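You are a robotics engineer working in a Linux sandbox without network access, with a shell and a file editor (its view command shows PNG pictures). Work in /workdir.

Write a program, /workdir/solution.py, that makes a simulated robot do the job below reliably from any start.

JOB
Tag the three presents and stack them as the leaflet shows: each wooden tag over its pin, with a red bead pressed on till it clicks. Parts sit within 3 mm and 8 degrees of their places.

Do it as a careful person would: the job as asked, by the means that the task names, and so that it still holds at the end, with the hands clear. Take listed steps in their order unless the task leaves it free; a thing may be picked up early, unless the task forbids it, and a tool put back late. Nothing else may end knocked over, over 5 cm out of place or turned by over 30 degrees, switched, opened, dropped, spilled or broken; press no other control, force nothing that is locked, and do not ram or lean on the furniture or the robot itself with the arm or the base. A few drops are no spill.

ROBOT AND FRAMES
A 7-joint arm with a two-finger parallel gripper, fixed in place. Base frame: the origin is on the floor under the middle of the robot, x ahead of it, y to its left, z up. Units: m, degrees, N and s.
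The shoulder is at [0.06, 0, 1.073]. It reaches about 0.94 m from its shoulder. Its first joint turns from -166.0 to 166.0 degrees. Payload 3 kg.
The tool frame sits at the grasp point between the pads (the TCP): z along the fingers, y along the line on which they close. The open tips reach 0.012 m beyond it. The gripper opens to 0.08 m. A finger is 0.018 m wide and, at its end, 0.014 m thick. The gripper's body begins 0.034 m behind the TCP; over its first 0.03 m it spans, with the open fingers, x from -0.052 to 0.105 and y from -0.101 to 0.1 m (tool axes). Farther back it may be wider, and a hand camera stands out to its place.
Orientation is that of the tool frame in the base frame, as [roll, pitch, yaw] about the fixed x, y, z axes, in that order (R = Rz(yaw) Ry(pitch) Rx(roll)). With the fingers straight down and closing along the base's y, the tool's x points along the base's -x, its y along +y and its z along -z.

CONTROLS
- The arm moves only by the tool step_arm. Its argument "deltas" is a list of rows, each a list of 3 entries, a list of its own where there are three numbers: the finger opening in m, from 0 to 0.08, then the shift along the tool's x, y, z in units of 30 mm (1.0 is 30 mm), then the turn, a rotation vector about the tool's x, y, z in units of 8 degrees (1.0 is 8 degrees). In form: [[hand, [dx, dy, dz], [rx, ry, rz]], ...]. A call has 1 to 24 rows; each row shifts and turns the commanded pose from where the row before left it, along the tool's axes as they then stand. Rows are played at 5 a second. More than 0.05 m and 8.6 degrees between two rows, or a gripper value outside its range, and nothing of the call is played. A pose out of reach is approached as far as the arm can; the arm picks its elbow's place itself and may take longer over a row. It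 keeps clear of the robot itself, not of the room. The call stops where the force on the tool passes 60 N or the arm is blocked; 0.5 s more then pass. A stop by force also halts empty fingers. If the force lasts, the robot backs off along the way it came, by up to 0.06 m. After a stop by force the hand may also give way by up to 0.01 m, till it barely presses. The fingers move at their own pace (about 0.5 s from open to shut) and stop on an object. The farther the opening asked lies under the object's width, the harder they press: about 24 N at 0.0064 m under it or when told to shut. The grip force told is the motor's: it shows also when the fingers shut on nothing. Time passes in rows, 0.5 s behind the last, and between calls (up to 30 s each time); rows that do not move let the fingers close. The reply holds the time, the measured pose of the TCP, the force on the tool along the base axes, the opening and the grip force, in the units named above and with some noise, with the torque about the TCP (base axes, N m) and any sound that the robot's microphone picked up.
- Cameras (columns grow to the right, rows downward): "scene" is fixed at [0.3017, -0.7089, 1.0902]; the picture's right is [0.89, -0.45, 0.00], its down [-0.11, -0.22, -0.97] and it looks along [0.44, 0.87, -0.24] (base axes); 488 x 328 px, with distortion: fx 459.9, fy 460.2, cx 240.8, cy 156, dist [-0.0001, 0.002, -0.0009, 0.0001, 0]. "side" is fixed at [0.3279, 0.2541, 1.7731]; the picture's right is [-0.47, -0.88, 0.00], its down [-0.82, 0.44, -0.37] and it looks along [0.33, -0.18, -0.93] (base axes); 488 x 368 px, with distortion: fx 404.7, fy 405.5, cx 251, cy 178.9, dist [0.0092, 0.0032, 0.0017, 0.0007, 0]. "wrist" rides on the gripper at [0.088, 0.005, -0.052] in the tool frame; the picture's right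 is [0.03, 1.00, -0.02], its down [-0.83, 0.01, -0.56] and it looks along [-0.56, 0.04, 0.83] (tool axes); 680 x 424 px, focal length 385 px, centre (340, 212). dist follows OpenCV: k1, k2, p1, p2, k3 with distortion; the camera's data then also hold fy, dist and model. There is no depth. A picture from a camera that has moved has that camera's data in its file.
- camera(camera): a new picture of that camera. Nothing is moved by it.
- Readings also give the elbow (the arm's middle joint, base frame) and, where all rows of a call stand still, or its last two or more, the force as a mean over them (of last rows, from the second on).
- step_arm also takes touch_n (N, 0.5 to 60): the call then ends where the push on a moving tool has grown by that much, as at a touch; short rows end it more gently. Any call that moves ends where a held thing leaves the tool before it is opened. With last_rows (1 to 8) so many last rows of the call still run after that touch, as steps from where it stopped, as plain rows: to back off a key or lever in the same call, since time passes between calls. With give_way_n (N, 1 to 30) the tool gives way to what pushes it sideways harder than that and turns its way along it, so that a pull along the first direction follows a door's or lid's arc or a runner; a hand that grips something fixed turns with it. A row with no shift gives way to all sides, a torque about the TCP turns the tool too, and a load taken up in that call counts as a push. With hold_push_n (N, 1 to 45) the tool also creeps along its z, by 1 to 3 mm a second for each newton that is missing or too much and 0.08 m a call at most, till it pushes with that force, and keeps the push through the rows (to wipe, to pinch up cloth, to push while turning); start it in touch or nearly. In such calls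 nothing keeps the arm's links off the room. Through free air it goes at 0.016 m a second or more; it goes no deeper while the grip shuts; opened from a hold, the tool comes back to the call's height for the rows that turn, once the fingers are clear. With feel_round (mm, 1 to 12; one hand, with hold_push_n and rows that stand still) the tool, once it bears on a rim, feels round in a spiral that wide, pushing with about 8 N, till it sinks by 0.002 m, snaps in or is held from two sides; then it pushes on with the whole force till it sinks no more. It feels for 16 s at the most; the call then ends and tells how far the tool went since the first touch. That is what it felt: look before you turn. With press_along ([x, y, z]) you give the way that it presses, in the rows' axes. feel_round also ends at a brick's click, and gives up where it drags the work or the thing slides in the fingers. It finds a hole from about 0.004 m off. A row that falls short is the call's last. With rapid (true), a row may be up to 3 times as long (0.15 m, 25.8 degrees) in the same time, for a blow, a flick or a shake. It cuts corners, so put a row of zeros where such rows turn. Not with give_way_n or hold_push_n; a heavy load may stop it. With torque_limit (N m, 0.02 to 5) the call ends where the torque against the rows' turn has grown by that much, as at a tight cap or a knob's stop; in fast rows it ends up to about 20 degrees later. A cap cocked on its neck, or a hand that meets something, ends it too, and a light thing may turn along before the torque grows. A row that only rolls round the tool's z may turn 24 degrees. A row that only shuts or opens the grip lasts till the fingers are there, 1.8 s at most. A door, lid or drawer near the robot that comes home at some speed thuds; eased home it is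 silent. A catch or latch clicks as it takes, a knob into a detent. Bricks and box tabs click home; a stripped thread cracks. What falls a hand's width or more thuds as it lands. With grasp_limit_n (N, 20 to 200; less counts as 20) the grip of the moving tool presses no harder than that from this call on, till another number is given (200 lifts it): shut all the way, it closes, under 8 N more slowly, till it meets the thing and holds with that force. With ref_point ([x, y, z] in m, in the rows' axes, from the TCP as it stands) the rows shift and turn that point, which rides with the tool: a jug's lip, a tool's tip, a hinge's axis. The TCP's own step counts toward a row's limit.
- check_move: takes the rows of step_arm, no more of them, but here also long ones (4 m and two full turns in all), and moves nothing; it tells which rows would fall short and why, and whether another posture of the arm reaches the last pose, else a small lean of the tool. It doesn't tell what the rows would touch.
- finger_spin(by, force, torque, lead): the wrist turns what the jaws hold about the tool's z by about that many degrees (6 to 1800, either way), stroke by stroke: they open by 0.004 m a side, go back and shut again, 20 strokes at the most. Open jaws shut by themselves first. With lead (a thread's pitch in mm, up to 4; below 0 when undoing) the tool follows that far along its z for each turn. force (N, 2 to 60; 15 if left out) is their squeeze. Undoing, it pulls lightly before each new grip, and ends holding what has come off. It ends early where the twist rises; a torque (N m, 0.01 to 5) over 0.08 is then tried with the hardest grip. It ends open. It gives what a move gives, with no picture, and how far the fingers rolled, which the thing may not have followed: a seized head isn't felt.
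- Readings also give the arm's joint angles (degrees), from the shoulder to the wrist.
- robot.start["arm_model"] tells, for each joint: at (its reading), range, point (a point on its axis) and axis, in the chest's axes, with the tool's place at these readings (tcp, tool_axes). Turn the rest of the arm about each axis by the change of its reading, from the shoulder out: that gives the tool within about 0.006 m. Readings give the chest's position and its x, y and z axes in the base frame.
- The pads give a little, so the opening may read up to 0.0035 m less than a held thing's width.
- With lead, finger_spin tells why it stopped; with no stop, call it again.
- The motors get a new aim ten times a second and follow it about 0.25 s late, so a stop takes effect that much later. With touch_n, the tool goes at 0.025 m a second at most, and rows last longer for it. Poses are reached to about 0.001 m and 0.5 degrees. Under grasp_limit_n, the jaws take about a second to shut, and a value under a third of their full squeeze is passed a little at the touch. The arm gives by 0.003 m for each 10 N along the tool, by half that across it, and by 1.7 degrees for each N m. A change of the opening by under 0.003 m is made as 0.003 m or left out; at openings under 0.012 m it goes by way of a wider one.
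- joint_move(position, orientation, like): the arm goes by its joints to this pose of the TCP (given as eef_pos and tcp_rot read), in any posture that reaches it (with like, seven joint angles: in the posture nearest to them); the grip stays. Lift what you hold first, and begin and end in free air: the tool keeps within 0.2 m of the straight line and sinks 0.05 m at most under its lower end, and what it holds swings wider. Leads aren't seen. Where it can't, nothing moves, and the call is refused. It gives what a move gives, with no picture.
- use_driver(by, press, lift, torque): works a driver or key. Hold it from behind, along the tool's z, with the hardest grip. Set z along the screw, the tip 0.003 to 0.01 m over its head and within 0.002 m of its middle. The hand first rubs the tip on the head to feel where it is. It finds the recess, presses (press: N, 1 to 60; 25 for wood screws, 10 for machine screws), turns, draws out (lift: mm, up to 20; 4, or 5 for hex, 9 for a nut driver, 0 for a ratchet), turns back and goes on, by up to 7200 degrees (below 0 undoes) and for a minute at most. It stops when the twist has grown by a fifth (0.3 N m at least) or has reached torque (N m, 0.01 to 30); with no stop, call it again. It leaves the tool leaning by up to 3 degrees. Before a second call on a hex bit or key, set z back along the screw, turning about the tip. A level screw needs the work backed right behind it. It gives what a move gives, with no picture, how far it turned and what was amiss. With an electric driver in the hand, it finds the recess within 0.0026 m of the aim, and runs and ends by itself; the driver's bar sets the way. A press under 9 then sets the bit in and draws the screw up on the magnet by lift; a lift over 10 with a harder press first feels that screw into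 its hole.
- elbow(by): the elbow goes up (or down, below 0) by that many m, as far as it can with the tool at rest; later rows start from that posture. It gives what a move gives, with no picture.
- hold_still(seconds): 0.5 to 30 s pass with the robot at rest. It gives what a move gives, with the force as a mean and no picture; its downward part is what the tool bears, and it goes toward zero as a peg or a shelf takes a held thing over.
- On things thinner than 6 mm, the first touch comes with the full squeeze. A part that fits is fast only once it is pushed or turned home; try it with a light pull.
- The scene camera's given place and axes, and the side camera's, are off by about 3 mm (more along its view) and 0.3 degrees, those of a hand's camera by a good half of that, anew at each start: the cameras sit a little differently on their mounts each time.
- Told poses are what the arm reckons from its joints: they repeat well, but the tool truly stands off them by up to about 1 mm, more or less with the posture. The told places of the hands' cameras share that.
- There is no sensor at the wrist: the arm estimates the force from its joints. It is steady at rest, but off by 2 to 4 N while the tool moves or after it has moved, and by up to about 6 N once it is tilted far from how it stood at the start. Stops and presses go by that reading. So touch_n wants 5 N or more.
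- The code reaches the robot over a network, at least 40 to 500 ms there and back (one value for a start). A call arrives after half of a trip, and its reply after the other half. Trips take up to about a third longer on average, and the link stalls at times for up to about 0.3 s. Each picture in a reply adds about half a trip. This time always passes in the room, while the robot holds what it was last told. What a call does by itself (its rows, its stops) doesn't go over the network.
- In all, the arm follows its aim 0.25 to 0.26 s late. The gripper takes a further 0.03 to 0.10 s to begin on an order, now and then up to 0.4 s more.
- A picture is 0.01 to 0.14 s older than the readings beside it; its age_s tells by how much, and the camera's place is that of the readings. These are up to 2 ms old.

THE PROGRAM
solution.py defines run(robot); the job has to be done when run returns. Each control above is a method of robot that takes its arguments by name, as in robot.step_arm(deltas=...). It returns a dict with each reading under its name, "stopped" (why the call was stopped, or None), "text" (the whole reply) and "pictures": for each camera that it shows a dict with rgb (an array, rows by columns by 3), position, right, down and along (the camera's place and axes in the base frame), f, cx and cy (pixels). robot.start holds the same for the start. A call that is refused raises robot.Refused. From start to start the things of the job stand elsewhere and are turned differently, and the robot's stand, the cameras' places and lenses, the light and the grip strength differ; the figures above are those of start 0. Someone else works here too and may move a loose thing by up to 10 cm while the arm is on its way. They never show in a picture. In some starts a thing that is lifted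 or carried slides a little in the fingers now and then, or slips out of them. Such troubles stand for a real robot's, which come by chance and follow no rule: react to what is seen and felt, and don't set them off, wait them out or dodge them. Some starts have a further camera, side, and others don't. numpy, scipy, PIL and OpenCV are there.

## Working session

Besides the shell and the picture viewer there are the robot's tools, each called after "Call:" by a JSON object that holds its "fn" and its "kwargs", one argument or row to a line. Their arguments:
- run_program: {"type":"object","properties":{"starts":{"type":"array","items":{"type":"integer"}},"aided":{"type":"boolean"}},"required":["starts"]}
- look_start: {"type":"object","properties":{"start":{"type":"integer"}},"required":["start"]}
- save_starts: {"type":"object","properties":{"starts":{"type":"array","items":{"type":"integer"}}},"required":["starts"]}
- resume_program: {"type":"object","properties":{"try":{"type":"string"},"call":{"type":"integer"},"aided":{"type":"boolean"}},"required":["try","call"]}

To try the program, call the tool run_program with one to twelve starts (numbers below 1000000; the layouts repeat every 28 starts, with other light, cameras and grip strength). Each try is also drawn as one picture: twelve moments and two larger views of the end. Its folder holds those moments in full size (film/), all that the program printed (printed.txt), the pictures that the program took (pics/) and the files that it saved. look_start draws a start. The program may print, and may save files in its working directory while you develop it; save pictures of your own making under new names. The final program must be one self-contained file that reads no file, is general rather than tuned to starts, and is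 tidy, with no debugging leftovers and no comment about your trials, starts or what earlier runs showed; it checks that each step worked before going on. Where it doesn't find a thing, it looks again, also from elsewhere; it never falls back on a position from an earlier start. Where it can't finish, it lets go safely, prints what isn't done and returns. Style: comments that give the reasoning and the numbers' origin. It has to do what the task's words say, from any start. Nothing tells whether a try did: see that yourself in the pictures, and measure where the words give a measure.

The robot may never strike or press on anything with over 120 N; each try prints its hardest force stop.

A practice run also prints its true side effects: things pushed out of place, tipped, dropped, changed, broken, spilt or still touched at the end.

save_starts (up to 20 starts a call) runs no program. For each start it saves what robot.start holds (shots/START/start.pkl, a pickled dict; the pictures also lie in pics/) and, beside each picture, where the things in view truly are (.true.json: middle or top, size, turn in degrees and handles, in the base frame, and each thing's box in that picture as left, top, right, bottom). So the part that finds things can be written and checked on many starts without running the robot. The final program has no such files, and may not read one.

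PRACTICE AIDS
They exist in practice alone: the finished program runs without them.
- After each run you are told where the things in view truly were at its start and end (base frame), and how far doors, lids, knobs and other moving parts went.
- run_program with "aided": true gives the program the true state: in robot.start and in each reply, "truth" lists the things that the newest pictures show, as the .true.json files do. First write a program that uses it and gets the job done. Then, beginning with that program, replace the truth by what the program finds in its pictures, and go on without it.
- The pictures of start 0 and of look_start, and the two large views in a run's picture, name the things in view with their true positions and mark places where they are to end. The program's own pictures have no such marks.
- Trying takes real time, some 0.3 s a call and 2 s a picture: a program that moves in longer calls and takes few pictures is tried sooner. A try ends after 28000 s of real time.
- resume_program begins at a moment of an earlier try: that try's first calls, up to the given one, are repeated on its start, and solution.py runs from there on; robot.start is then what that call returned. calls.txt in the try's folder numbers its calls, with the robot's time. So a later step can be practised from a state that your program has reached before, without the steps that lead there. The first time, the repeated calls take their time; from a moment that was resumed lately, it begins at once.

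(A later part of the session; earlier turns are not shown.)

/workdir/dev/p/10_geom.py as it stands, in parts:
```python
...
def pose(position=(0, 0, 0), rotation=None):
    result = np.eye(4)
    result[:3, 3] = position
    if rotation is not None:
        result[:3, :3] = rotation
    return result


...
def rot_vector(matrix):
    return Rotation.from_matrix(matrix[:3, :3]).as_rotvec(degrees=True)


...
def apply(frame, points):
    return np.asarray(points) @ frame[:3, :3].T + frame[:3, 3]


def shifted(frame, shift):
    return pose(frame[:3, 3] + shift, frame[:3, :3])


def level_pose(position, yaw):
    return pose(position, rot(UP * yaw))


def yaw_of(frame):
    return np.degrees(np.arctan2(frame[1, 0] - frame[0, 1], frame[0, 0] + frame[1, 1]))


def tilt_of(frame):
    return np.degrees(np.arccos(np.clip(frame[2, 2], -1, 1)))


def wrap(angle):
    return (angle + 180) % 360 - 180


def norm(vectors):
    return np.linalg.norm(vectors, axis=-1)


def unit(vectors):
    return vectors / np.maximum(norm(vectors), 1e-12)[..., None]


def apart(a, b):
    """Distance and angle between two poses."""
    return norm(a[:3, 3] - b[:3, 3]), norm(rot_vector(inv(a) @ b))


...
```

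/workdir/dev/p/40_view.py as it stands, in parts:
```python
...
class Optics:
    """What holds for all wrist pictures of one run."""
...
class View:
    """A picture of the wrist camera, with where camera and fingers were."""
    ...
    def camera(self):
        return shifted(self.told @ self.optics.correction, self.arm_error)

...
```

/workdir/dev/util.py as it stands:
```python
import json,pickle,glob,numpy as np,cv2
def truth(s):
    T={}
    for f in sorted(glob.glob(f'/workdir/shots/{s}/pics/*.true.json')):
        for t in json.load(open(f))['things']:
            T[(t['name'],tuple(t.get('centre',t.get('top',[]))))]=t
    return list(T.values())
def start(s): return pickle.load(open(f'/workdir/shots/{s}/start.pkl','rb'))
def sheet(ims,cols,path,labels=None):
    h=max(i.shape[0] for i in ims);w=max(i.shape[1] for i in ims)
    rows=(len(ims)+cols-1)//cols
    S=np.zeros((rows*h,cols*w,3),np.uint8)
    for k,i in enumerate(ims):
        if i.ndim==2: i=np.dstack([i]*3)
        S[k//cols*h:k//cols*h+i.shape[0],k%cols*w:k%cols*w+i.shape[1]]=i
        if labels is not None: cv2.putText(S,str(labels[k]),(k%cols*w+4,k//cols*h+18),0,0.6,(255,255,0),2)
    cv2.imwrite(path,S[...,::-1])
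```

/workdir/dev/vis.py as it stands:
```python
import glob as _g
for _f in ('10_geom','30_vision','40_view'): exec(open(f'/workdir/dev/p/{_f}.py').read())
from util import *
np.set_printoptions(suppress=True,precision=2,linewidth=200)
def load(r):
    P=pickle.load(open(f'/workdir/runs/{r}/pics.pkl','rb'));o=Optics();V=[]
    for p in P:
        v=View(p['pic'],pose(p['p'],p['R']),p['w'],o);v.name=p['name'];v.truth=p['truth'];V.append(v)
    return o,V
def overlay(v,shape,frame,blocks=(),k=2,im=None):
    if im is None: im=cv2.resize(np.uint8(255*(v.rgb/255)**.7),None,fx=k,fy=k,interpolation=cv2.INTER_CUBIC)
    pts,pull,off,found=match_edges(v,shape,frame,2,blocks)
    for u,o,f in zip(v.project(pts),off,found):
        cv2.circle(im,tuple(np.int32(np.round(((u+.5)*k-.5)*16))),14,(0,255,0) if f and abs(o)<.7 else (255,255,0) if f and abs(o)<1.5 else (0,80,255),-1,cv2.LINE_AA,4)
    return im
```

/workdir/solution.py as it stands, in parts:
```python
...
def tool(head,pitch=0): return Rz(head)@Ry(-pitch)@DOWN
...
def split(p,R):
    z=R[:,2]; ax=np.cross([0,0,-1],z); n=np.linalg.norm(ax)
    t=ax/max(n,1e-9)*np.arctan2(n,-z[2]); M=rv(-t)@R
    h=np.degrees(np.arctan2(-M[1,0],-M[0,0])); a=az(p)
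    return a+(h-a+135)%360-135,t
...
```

View /workdir/v/a.png

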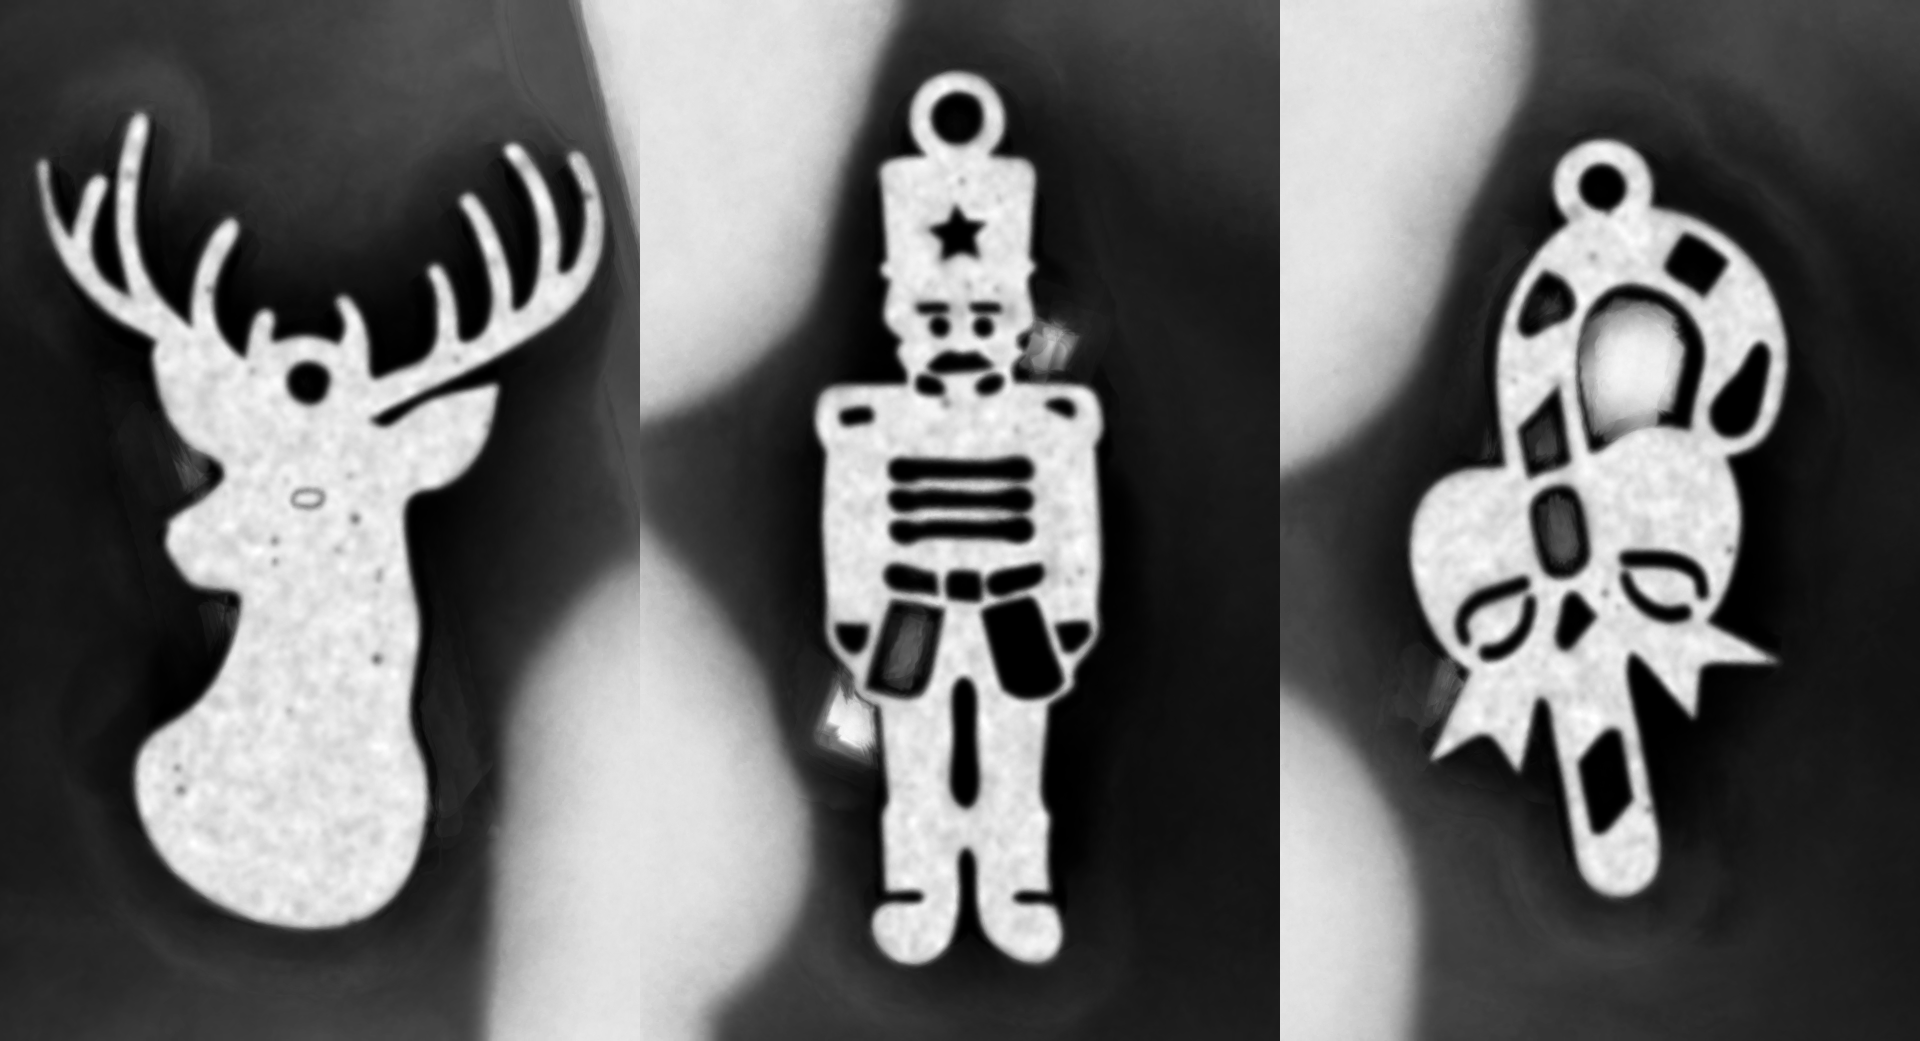

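```bash
cd /workdir/dev; cat > tags3.py <<'E'
from vis import *
import textwrap
M=pickle.load(open('tagmask.pkl','rb'));res=[];txt=''
for n,ref in M.items():
    m=np.uint8(ref**2.2>.48)
    if 'nut' in n:
        m[1040-775:1040-700,:877-440]=0;m[1040-701:1040-680,:860-440]=0;m[1040-372:1040-322,1032-440:]=0
    lab=cv2.connectedComponents(m)[1];k=np.bincount(lab[300:700,420:620][m[300:700,420:620]>0]).argmax();m=np.uint8(lab==k)
    cs,h=cv2.findContours(m,cv2.RETR_CCOMP,cv2.CHAIN_APPROX_NONE)
    cs=sorted(zip(cs,h[0]),key=lambda c:-cv2.contourArea(c[0]))
    hp={'r':(508,1040-383),'n':(517,1040-117),'c':(522,1040-186)}[n[0]]
    hole=min((c for c,_ in cs),key=lambda c:norm(c[:,0].mean(0)-hp));(hx,hy),d,_=cv2.fitEllipse(hole);print(n,hx,hy,d)
    loops=[]
    for i,(c,hh) in enumerate(cs):
        if cv2.contourArea(c)<1100: continue
        p=cv2.approxPolyDP(c,1.6,True)[:,0].astype(float);c=c[:,0].astype(float)
        if (cv2.contourArea(np.float32(p),True)>0)!=(i==0): p=p[::-1]
        # shift vertices so that the chords do not cut the curves short
        for it in range(6):
            q=np.roll(p,-1,0);nr=unit(q-p)[:,::-1]*(1,-1);e=[]
            for a,b,nn in zip(p,q,nr):
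                pts=a+(b-a)*np.linspace(.1,.9,7)[:,None];v=ndimage.map_coordinates(ref**2.2,pts.T[::-1],order=1);e.append(np.clip((v.mean()-.5)/.11,-.6,.6))
            dl=nr*np.array(e)[:,None];p=p+.35*(dl+np.roll(dl,1,0))
        p=(p-(hx,hy))@rot(UP*{'r':0,'n':-.65,'c':.3}[n[0]])[:2,:2].T
        loops.append(np.int32(np.round(p)))
    s='; '.join(' '.join(map(str,l.ravel())) for l in loops);print(len(loops),sum(map(len,loops)),np.ptp(loops[0],axis=0))
    txt+=n.split()[0].upper()+'_OUTLINE = """\n'+textwrap.fill(s,98,initial_indent='    ',subsequent_indent='    ')+'"""\n'
    im=np.zeros((1200,640,3),np.uint8);cv2.polylines(im,[l*(1,-1)+(320,300) for l in loops],True,(255,255,255));res.append(im)
open('p/20_outlines.py','w').write('''# ---------------------------------------------------------------- the tags' outlines
# Traced from close pictures, upright as on the leaflet: x y pairs in 0.1 mm from the middle of
# the hole. The outer loop comes first, then the cut-outs; the wood is always on the left.

'''+txt+'\n\n');sheet([cv2.resize(i,None,fx=.5,fy=.5,interpolation=cv2.INTER_AREA)*2 for i in res],3,'../v/a.png')
E
python3 tags3.py; wc p/20_outlines.py
cat > p/50_arm.py <<'E'
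# ---------------------------------------------------------------- the arm

SHOULDER = np.array([0.06, 0.0, 1.073])
FINGERS_DOWN = np.diag([-1.0, 1.0, -1.0])
TIP = 12 * MM               # how far the fingertips reach beyond the TCP
WIDE = 0.08


def azimuth(point):
    return np.degrees(np.arctan2(point[1] - SHOULDER[1], point[0] - SHOULDER[0]))


def outward(point):
    return unit((point - SHOULDER) * (1, 1, 0))


def radius_of(point):
    return norm((point - SHOULDER)[..., :2])


def hand_pose(position, heading, lean=(0, 0, 0)):
    """Fingers down and the camera looking toward `heading`, then turned by `lean`."""
    return pose(position, rot(lean) @ rot(UP * heading) @ FINGERS_DOWN)


def heading_and_lean(tool):
    """Undoes hand_pose. The heading is counted so that it never crosses the wrist's stop,
    which lies 135 degrees to the right of the arm's direction."""
    axis = np.cross(-UP, tool[:3, 2])
    lean = unit(axis) * np.degrees(np.arctan2(norm(axis), -tool[2, 2]))
    middle = azimuth(tool[:3, 3]) + 45
    return middle + wrap(yaw_of(rot(-lean) @ tool[:3, :3] @ FINGERS_DOWN) - middle), lean


def between(start, end, share):
    (heading_a, lean_a), (heading_b, lean_b) = heading_and_lean(start), heading_and_lean(end)
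    return hand_pose(start[:3, 3] + (end[:3, 3] - start[:3, 3]) * share,
                     heading_a + (heading_b - heading_a) * share,
                     lean_a + (lean_b - lean_a) * share)


class Arm:
    """Moves to absolute poses. The robot's rows add to its last aim, so that is tracked."""

    def __init__(self, robot):
        self.robot = robot
        self.optics = Optics()
        self.opening = WIDE
        self.read(robot.start)
        self.aim = self.tool
        first = View(robot.start["pictures"]["wrist"], self.tool, WIDE, self.optics)
        self.mount = inv(self.tool) @ first.told

    def read(self, reply):
        self.reply = reply
        self.tool = pose(reply["eef_pos"],
                         Rotation.from_euler("xyz", reply["tcp_rot"], degrees=True).as_matrix())
        self.width = reply["gripper_width"]
        self.force = np.array(reply.get("mean force", reply["force"]))

    def rows_to(self, start, end, stride):
        (heading_a, lean_a), (heading_b, lean_b) = heading_and_lean(start), heading_and_lean(end)
        turn = np.hypot(heading_b - heading_a, norm(lean_b - lean_a))
        count = max(1, int(np.ceil(max(apart(start, end)[0] / stride, turn / 7.5))))
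        poses = [between(start, end, k / count) for k in range(count + 1)]
        steps = [inv(a) @ b for a, b in zip(poses, poses[1:])]
        return [[self.opening, (step[:3, 3] / 0.03).tolist(), (rot_vector(step) / 8).tolist()]
                for step in steps]

    def move(self, *targets, stride=0.035, rest=0, **options):
        """Go through the poses, `stride` m a row; tells why the robot stopped, if it did."""
        rows = []
        for target in targets:
            rows += self.rows_to(self.aim, target, stride)
            self.aim = target
        rows += [[self.opening, [0, 0, 0], [0, 0, 0]]] * rest
        for first in range(0, len(rows), 24):
            self.read(self.robot.step_arm(deltas=rows[first:first + 24], **options))
            if self.reply["stopped"]:
                break
        distance, angle = apart(self.aim, self.tool)
        if self.reply["stopped"] or distance > 2.5 * MM or angle > 1:
            self.aim = self.tool
        return self.reply["stopped"]

    def grip(self, opening, **options):
        self.opening = float(np.clip(opening, 0, WIDE))
        self.move(rest=2, **options)
        return self.width

    def look(self):
        picture = self.robot.camera(camera="wrist")["pictures"]["wrist"]
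        return View(picture, self.tool, self.width, self.optics)


E
cat > dbg0.py <<'E'
import pickle
np.set_printoptions(suppress=True,precision=2,linewidth=200)
PICS=[]
class Spy:
    def __init__(s,r): s.r=r;s.start=r.start;s.Refused=r.Refused;s.n=0;s.last=r.start
    def __getattr__(s,name):
        def call(**k):
            o=getattr(s.r,name)(**k);s.n+=1
            if name=='camera':
                PICS.append(dict(name=str(s.n),pic=o['pictures'][k['camera']],p=np.array(s.last['eef_pos']),R=Rotation.from_euler('xyz',s.last['tcp_rot'],degrees=True).as_matrix(),w=s.last['gripper_width'],truth=o.get('truth')));s.truth=o.get('truth')
                print(f'   #{s.n} pic {len(PICS)-1}')
            elif 'eef_pos' in o:
                s.last=o;ex={a:b for a,b in o.items() if a not in ('stopped','text','t','eef_pos','tcp_rot','force','moment','gripper_width','grasp_force','joint angles','elbow','chest position','chest axes','truth','pictures','mean force') and 'joints allow' not in a}
                print(f"   #{s.n} {o['t']} {name[:5]} n={len(k.get('deltas',[]))}",{a:b for a,b in k.items() if a!='deltas'} or '',np.array(o['eef_pos'])*1e3,'F',o.get('mean force',o['force']),'w',round(o['gripper_width']*1e3,1),o['grasp_force'],'q',[round(x) for x in o['joint angles']],o['stopped'] or '',ex or '')
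            return o
        return call
def show(F): return f'{F[:3,3]*1e3} yaw {yaw_of(F):.1f} tilt {tilt_of(F):.1f}'
E
cat > e1.py <<'E'
TAGS=[Tag('reindeer',REINDEER_OUTLINE),Tag('nutcracker',NUTCRACKER_OUTLINE),Tag('candy',CANDY_OUTLINE)]
def run(robot):
  try:
    r=Spy(robot);a=Arm(r);T=robot.start['truth'];s=a.optics.scale=T[0]['size'][0]/.25
    for t,sh,gs in zip(T[3:6],TAGS,([(-2.6,-33),(-2.6,-41)],[(0,-40)],[(-2.5,-36.5),(-1.5,-41)])):
      F=level_pose(t['centre'],t['yaw'])@pose(-(sh.low+sh.high)/2*s)
      for g in gs:
        p=apply(F,np.array([*g,0])*MM*s);G=hand_pose(p+UP*(TIP-.0045),t['yaw']+90+(180 if 'nut' in t['name'] else 0))
        a.opening=.046;a.move(shifted(G,UP*.08));a.move(G,stride=.01,rest=1);a.look();a.grip(0);a.look();print([x for x in r.truth if x['name']==t['name']])
        a.move(shifted(G,UP*.03),stride=.01,rest=3);a.look();print([x for x in r.truth if x['name']==t['name']])
        a.move(G,stride=.005,rest=1);a.grip(.046);a.move(shifted(G,UP*.08));a.look();t=[x for x in r.truth if x['name']==t['name']][0];print(t)
        F=level_pose(t['centre'],t['yaw'])@pose(-(sh.low+sh.high)/2*s)
    t=T[6];G=hand_pose([*t['centre'][:2],t['foot_top_z'][0]+TIP+.002],0)
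    a.opening=.03;a.move(shifted(G,UP*.08));a.move(G,stride=.01,rest=1);a.look();a.grip(0);a.look();a.move(shifted(G,UP*.03),stride=.01,rest=3);a.look();print([x for x in r.truth if 'bead' in x['name']])
    a.move(G,stride=.005);a.grip(.03);a.move(shifted(G,UP*.12))
    t=T[0];G=hand_pose([*t['centre'][:2],t['foot_top_z'][0]+.045*s+TIP],0);print('top',G[2,3])
    a.opening=.08;a.move(shifted(G,UP*.1),shifted(G,UP*.008));a.move(shifted(G,-UP*.005),stride=.001,touch_n=6);a.move(rest=2)
    a.move(rest=4,hold_push_n=12);a.aim=a.tool
    a.move(shifted(a.aim,(0.04,0,0)),stride=.005,hold_push_n=12);a.look();print(r.truth[0]);a.aim=a.tool
    a.move(hand_pose(a.aim[:3,3]+(0.03,0,0),35),stride=.003,hold_push_n=12);a.look();print(r.truth[0]);a.aim=a.tool
    a.move(shifted(a.aim,UP*.1));a.look();print(r.truth[0])
    t=T[1];G=hand_pose([*t['centre'][:2],t['foot_top_z'][0]+.030],t['yaw']+90)
    a.move(shifted(G,UP*.12),G);a.look();a.grip(0);a.move(shifted(G,UP*.06),rest=3);a.look();print(r.truth)
    a.move(G,stride=.01);a.grip(.08);a.move(shifted(G,UP*.12))
  finally: pickle.dump(PICS,open('pics.pkl','wb'))
E
cat p/[1-5]*.py dbg0.py e1.py > ../solution.py
```

```text
reindeer tag 508.0324401855469 657.6768188476562 (43.82164001464844, 44.113136291503906)
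2 213 [565 816]
nutcracker tag 517.3150634765625 922.1637573242188 (53.410301208496094, 54.54241943359375)
11 281 [287 893]
candy cane tag 522.1380004882812 853.0397338867188 (47.2363395690918, 49.18017578125)
14 281 [375 756]
  80 1602 7102 p/20_outlines.py
```

Call:
{"fn": "run_program", "kwargs": {
  "starts": [0],
  "aided": true
}}

```text
start 0: the program ran to its end; ended at 126 s after 83 calls; force stops 0; side effects: none; picture: runs/008_start0/film.png
truly, at the start (base frame, m): big brown present middle [0.661, 0.105, 0.772], turned -175.0 degrees; slim green present middle [0.641, 0.31, 0.772], turned 40.0 degrees; starry present middle [0.77, 0.433, 0.772], turned -6.0 degrees; reindeer tag middle [0.758, -0.227, 0.754], turned -84.0 degrees; nutcracker tag middle [0.751, -0.148, 0.754], turned -90.0 degrees; candy cane tag middle [0.751, -0.082, 0.754], turned -89.0 degrees; red bead middle [0.644, -0.218, 0.753], turned 16.0 degrees; red bead middle [0.572, -0.1, 0.753], turned 144.0 degrees; red bead middle [0.635, -0.126, 0.753], turned 122.0 degrees
truly, at the end (base frame, m): big brown present middle [0.719, 0.097, 0.772], turned -171.0 degrees; slim green present middle [0.672, 0.293, 0.772], turned 44.0 degrees; starry present middle [0.803, 0.432, 0.772], turned -1.0 degrees; reindeer tag middle [0.839, -0.227, 0.754], turned -79.0 degrees; nutcracker tag middle [0.826, -0.15, 0.754], turned -86.0 degrees; candy cane tag middle [0.82, -0.087, 0.754], turned -96.0 degrees; red bead middle [0.725, -0.227, 0.753], turned 21.0 degrees; red bead middle [0.645, -0.114, 0.753], turned 149.0 degrees; red bead middle [0.71, -0.135, 0.753], turned 127.0 degrees; tagging board middle [0.751, 0.079, 0.745], turned -85.0 degrees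; tagging leaflet middle [1.003, 0.184, 0.87], turned -89.0 degrees
79.6 0.2 q [24, 36, -17, 96, 13, 50, -34]  
   #75 pic 25
{'name': 'big brown present', 'centre': [0.722, 0.104, 0.772], 'size': [0.234, 0.14, 0.054], 'yaw': -171.0, 'tilt': 0, 'foot_top_z': [0.746, 0.799]}
   #76 112.6 step_ n=17  [646.9 313.  796.9] F [-2.5, 0.1, 36.5] w 79.4 0.1 q [26, 41, 2, 102, -1, 33, -101]  
   #77 pic 26
   #78 118.8 step_ n=2  [649.1 314.8 798.4] F [2.81, 3.99, 38.87] w 34.3 23.7 q [26, 41, 2, 102, -2, 34, -101]  
   #79 120.5 step_ n=5  [634.2 306.4 812.9] F [0.06, 0.76, 0.5] w 0.0 18.8 q [26, 39, 2, 100, -2, 44, -100]  
   #80 pic 27
[{'name': 'big brown present', 'centre': [0.712, 0.093, 0.772], 'size': [0.234, 0.14, 0.054], 'yaw': -170.0, 'tilt': 0, 'foot_top_z': [0.746, 0.799]}, {'name': 'slim green present', 'centre': [0.663, 0.289, 0.772], 'size': [0.05, 0.122, 0.054], 'yaw': 45.0, 'tilt': 0, 'foot_top_z': [0.746, 0.799]}, {'name': 'starry present', 'centre': [0.792, 0.43, 0.772], 'size': [0.05, 0.108, 0.054], 'yaw': -1.0, 'tilt': 0, 'foot_top_z': [0.746, 0.799]}, {'name': 'reindeer tag', 'centre': [0.835, -0.23, 0.754], 'size': [0.053, 0.076, 0.003], 'yaw': -79.0, 'tilt': 0, 'foot_top_z': [0.753, 0.756]}, {'name': 'nutcracker tag', 'centre': [0.822, -0.152, 0.754], 'size': [0.027, 0.083, 0.003], 'yaw': -86.0, 'tilt': 0, 'foot_top_z': [0.753, 0.756]}, {'name': 'candy cane tag', 'centre': [0.815, -0.089, 0.754], 'size': [0.035, 0.071, 0.003], 'yaw': -95.0, 'tilt': 0, 'foot_top_z': [0.753, 0.756]}, {'name': 'red bead', 'centre': [0.721, -0.23, 0.753], 'size': [0.017, 0.017, 0.015], 'yaw': 21.0, 'tilt': 0, 'foot_top_z': [0.746, 0.761]}, {'name': 'red bead', 'centre': [0.639, -0.118, 0.753], 'size': [0.017, 0.017, 0.015], 'yaw': 149.0, 'tilt': 0, 'foot_top_z': [0.746, 0.761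]}, {'name': 'red bead', 'centre': [0.705, -0.139, 0.753], 'size': [0.017, 0.017, 0.015], 'yaw': 127.0, 'tilt': 0, 'foot_top_z': [0.746, 0.761]}, {'name': 'tagging board', 'centre': [0.743, 0.076, 0.745], 'size': [0.711, 0.271, 0.016], 'yaw': -84.0, 'tilt': 0, 'foot_top_z': [0.737, 0.753]}, {'name': 'tagging leaflet', 'centre': [1.003, 0.184, 0.87], 'size': [0.42, 0.193, 0.265], 'yaw': -89.0, 'tilt': 0, 'foot_top_z': [0.737, 1.003]}]
   #81 122.2 step_ n=4  [646.1 312.1 800. ] F [-4.0, -2.8, 41.5] w 0.0 19.2 q [26, 42, 2, 100, -2, 38, -100]  
   #82 124.7 step_ n=2  [646.4 313.2 800.2] F [2.09, 1.6, 0.67] w 80.1 0.0 q [26, 42, 2, 100, -2, 38, -100]  
   #83 126.0 step_ n=3  [637.1 308.4 871.9] F [-1.3, 0.3, 1.1] w 80.1 0.0 q [25, 33, 3, 103, -3, 46, -101]
```

```bash
cd /workdir/dev; grep -v ' pic ' ../runs/008*/printed.txt | sed "s/'size': [^]]*], //g; s/q \[[^]]*\]//" | cut -c1-230; python3 -c "
from util import *
P=pickle.load(open('../runs/008_start0/pics.pkl','rb'))
sheet([P[i]['pic']['rgb'][::-1,::-1] for i in (0,2,6,8,10,12,14,18,20,22,24,27)],3,'../v/b.png')"
```

```text
   #1 4.8 step_ n=21  [ 739.6 -225.4  843.3] F [-1.2, 3.2, 1.4] w 46.1 0.0   
   #2 7.5 step_ n=9  [ 739.6 -225.5  763.1] F [1.9, 0.8, -0.8] w 46.1 0.0   
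   #4 9.1 step_ n=2  [ 739.6 -225.5  763.1] F [1.86, 0.83, -0.49] w 26.0 24.4   
[{'name': 'reindeer tag', 'centre': [0.758, -0.227, 0.755], 'yaw': -83.0, 'tilt': 0, 'foot_top_z': [0.753, 0.756]}]
   #6 11.5 step_ n=7  [ 739.5 -225.6  793.2] F [-0.13, 0.7, 1.4] w 26.0 23.8   
[{'name': 'reindeer tag', 'centre': [0.758, -0.227, 0.785], 'yaw': -83.0, 'tilt': 0, 'foot_top_z': [0.783, 0.786]}]
   #8 14.2 step_ n=8  [ 740.  -225.5  762.8] F [-0.2, -0.2, 0.5] w 26.0 24.0   
   #9 15.5 step_ n=2  [ 739.9 -225.5  762.8] F [-0.11, -0.01, 0.29] w 46.1 0.1   
   #10 16.8 step_ n=3  [ 739.1 -225.6  842.5] F [0.5, 1.9, -0.6] w 46.1 0.0   
{'name': 'reindeer tag', 'centre': [0.758, -0.227, 0.754], 'yaw': -84.0, 'tilt': 0, 'foot_top_z': [0.753, 0.756]}
   #12 18.0 step_ n=1  [ 732.  -226.4  842.7] F [0.2, 1.4, -0.5] w 46.1 0.1   
   #13 20.4 step_ n=9  [ 732.  -226.1  762.8] F [0.4, 1.5, -0.6] w 46.1 0.0   
   #15 22.4 step_ n=2  [ 732.  -226.2  762.9] F [0.47, 1.62, -0.5] w 26.0 23.7   
[{'name': 'reindeer tag', 'centre': [0.758, -0.227, 0.754], 'yaw': -83.0, 'tilt': 0, 'foot_top_z': [0.753, 0.756]}]
   #17 24.8 step_ n=7  [ 732.2 -226.6  793.3] F [1.07, 0.39, -0.8] w 26.0 23.8   
[{'name': 'reindeer tag', 'centre': [0.758, -0.228, 0.785], 'yaw': -84.0, 'tilt': 0, 'foot_top_z': [0.784, 0.786]}]
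   #19 27.4 step_ n=8  [ 731.7 -225.9  763.2] F [1.9, 0.5, 1.2] w 26.0 24.2   
   #20 28.8 step_ n=2  [ 731.7 -225.9  763.1] F [1.85, 0.58, 1.3] w 46.1 0.1   
   #21 30.1 step_ n=3  [ 732.  -226.2  843.1] F [0.7, 1.7, 0.2] w 46.1 0.0   
{'name': 'reindeer tag', 'centre': [0.758, -0.227, 0.754], 'yaw': -83.0, 'tilt': 0, 'foot_top_z': [0.753, 0.756]}
   #23 35.8 step_ n=24  [ 750.5 -148.4  842.8] F [1.8, 1.0, 1.7] w 46.1 0.0   
   #24 38.3 step_ n=9  [ 750.6 -148.4  762.6] F [-0.4, 0.9, -1.4] w 46.1 0.0   
   #26 39.9 step_ n=2  [ 750.7 -148.4  762.8] F [-0.23, 0.96, -1.24] w 25.5 24.0   
[{'name': 'nutcracker tag', 'centre': [0.751, -0.149, 0.755], 'yaw': -91.0, 'tilt': 0, 'foot_top_z': [0.753, 0.756]}]
   #28 42.3 step_ n=7  [ 750.7 -148.7  792.6] F [0.93, -0.17, -0.38] w 25.5 24.3   
[{'name': 'nutcracker tag', 'centre': [0.751, -0.149, 0.784], 'yaw': -91.0, 'tilt': 0, 'foot_top_z': [0.783, 0.786]}]
   #30 44.9 step_ n=8  [ 750.6 -148.7  762.7] F [0.7, 1.6, -0.1] w 25.5 24.2   
   #31 46.2 step_ n=2  [ 750.6 -148.7  762.7] F [0.62, 1.66, -0.57] w 45.6 0.0   
   #32 47.5 step_ n=3  [ 750.2 -148.7  841.9] F [0.5, -0.6, 1.8] w 45.6 0.1   
{'name': 'nutcracker tag', 'centre': [0.751, -0.149, 0.754], 'yaw': -91.0, 'tilt': 0, 'foot_top_z': [0.753, 0.756]}
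   #34 53.4 step_ n=24  [748.  -80.7 842.8] F [-0.8, 0.9, 2.3] w 45.6 0.1   
   #35 55.9 step_ n=9  [747.3 -80.6 762.7] F [3.2, 1.0, -0.4] w 45.6 0.0   
   #37 57.5 step_ n=2  [747.3 -80.5 762.9] F [3.12, 0.92, -0.48] w 29.9 23.8   
[{'name': 'candy cane tag', 'centre': [0.75, -0.083, 0.755], 'yaw': -92.0, 'tilt': 0, 'foot_top_z': [0.753, 0.756]}]
   #39 59.9 step_ n=7  [747.7 -80.4 793.2] F [1.55, 0.8, -1.18] w 29.9 24.2   
[{'name': 'candy cane tag', 'centre': [0.751, -0.083, 0.785], 'yaw': -92.0, 'tilt': 0, 'foot_top_z': [0.783, 0.786]}]
   #41 62.5 step_ n=8  [747.8 -80.6 762.8] F [1.5, 0.1, 1.5] w 29.9 24.1   
   #42 63.8 step_ n=2  [747.8 -80.6 762.8] F [1.53, 0.08, 1.48] w 45.9 0.0   
   #43 65.1 step_ n=3  [746.8 -81.  842.7] F [1.6, 1.6, 0.2] w 45.9 0.1   
{'name': 'candy cane tag', 'centre': [0.751, -0.083, 0.754], 'yaw': -92.0, 'tilt': 0, 'foot_top_z': [0.753, 0.756]}
   #45 66.2 step_ n=1  [743.4 -81.4 843. ] F [0.6, 0.8, -0.3] w 45.9 0.1   
   #46 68.8 step_ n=9  [743.4 -82.3 762.6] F [0.2, 2.7, -0.2] w 45.9 0.1   
   #48 70.3 step_ n=2  [743.4 -82.3 762.7] F [0.13, 2.75, -0.23] w 30.3 24.0   
[{'name': 'candy cane tag', 'centre': [0.748, -0.085, 0.755], 'yaw': -100.0, 'tilt': 0, 'foot_top_z': [0.753, 0.756]}]
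   #50 72.8 step_ n=7  [743.6 -82.1 792.9] F [1.52, 2.39, 1.95] w 30.3 23.7   
[{'name': 'candy cane tag', 'centre': [0.749, -0.085, 0.785], 'yaw': -100.0, 'tilt': 0, 'foot_top_z': [0.783, 0.786]}]
   #52 75.4 step_ n=8  [743.9 -82.4 762.7] F [1.6, 2.0, 1.2] w 30.3 23.9   
   #53 76.7 step_ n=2  [743.9 -82.4 762.7] F [1.75, 1.79, 1.14] w 46.2 0.1   
   #54 78.0 step_ n=3  [742.9 -82.3 842.1] F [-0.3, 1.7, 0.0] w 46.2 0.1   
{'name': 'candy cane tag', 'centre': [0.749, -0.085, 0.754], 'yaw': -100.0, 'tilt': 0, 'foot_top_z': [0.753, 0.756]}
   #56 80.0 step_ n=5  [ 643.  -218.4  839.4] F [-0.6, 3.0, -0.2] w 30.3 0.1   
   #57 82.5 step_ n=9  [ 643.6 -218.2  759.4] F [-0.8, 1.5, 2.2] w 30.3 0.1   
   #59 84.1 step_ n=2  [ 643.6 -218.1  759.5] F [-0.85, 1.42, 2.13] w 15.3 23.7   
   #61 86.5 step_ n=7  [ 643.7 -218.3  789.9] F [-2.23, 2.34, -0.89] w 15.3 24.1   
[{'name': 'red bead', 'centre': [0.645, -0.219, 0.784], 'yaw': 16.0, 'tilt': 0, 'foot_top_z': [0.776, 0.791]}, {'name': 'red bead', 'centre': [0.572, -0.1, 0.753], 'yaw': 144.0, 'tilt': 0, 'foot_top_z': [0.746, 0.761]}, {'name': '
   #63 88.8 step_ n=7  [ 644.  -218.   759.7] F [1.4, 1.1, 1.3] w 15.3 23.9   
   #64 90.1 step_ n=2  [ 643.9 -218.   759.6] F [1.33, 0.97, 0.89] w 30.3 0.0   
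   #65 91.7 step_ n=4  [ 643.8 -217.9  879.8] F [0.1, 0.5, 1.4] w 30.3 0.0   
top 0.80012
   #66 95.2 step_ n=13  [660.8 104.5 807.7] F [0.7, 1.3, -0.8] w 79.6 0.1   
   #67 98.3 step_ n=14 {'touch_n': 6} [660.9 104.7 800.1] F [0.2, 0.3, 0.7] w 79.6 0.1  stopped in row 12: the force on the tool changed by as much as was asked; the commanded pose now lies on the row's line, as far along as the t
   #68 99.4 step_ n=2  [661.  104.6 800.1] F [0.09, 0.25, 0.53] w 79.6 0.1   
   #69 101.0 step_ n=4 {'hold_push_n': 12} [661.3 104.7 800. ] F [-3.82, -0.19, 10.7] w 79.6 0.0   
   #70 103.5 step_ n=9 {'hold_push_n': 12} [701.5 104.4 799.8] F [-2.9, 0.8, 11.9] w 79.4 0.1   
{'name': 'big brown present', 'centre': [0.698, 0.104, 0.772], 'yaw': -174.0, 'tilt': 0, 'foot_top_z': [0.746, 0.799]}
   #72 106.7 step_ n=11 {'hold_push_n': 12} [731.9 104.4 800.1] F [0.5, 2.0, 12.7] w 79.4 0.1   
{'name': 'big brown present', 'centre': [0.722, 0.104, 0.772], 'yaw': -171.0, 'tilt': 0, 'foot_top_z': [0.746, 0.799]}
   #74 108.3 step_ n=3  [730.9 104.5 894.6] F [0.0, 0.3, 0.3] w 79.6 0.2   
{'name': 'big brown present', 'centre': [0.722, 0.104, 0.772], 'yaw': -171.0, 'tilt': 0, 'foot_top_z': [0.746, 0.799]}
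   #76 112.6 step_ n=17  [646.9 313.  796.9] F [-2.5, 0.1, 36.5] w 79.4 0.1   
   #78 118.8 step_ n=2  [649.1 314.8 798.4] F [2.81, 3.99, 38.87] w 34.3 23.7   
   #79 120.5 step_ n=5  [634.2 306.4 812.9] F [0.06, 0.76, 0.5] w 0.0 18.8   
[{'name': 'big brown present', 'centre': [0.712, 0.093, 0.772], 'yaw': -170.0, 'tilt': 0, 'foot_top_z': [0.746, 0.799]}, {'name': 'slim green present', 'centre': [0.663, 0.289, 0.772], 'yaw': 45.0, 'tilt': 0, 'foot_top_z': [0.746,
   #81 122.2 step_ n=4  [646.1 312.1 800. ] F [-4.0, -2.8, 41.5] w 0.0 19.2   
   #82 124.7 step_ n=2  [646.4 313.2 800.2] F [2.09, 1.6, 0.67] w 80.1 0.0   
   #83 126.0 step_ n=3  [637.1 308.4 871.9] F [-1.3, 0.3, 1.1] w 80.1 0.0   
```

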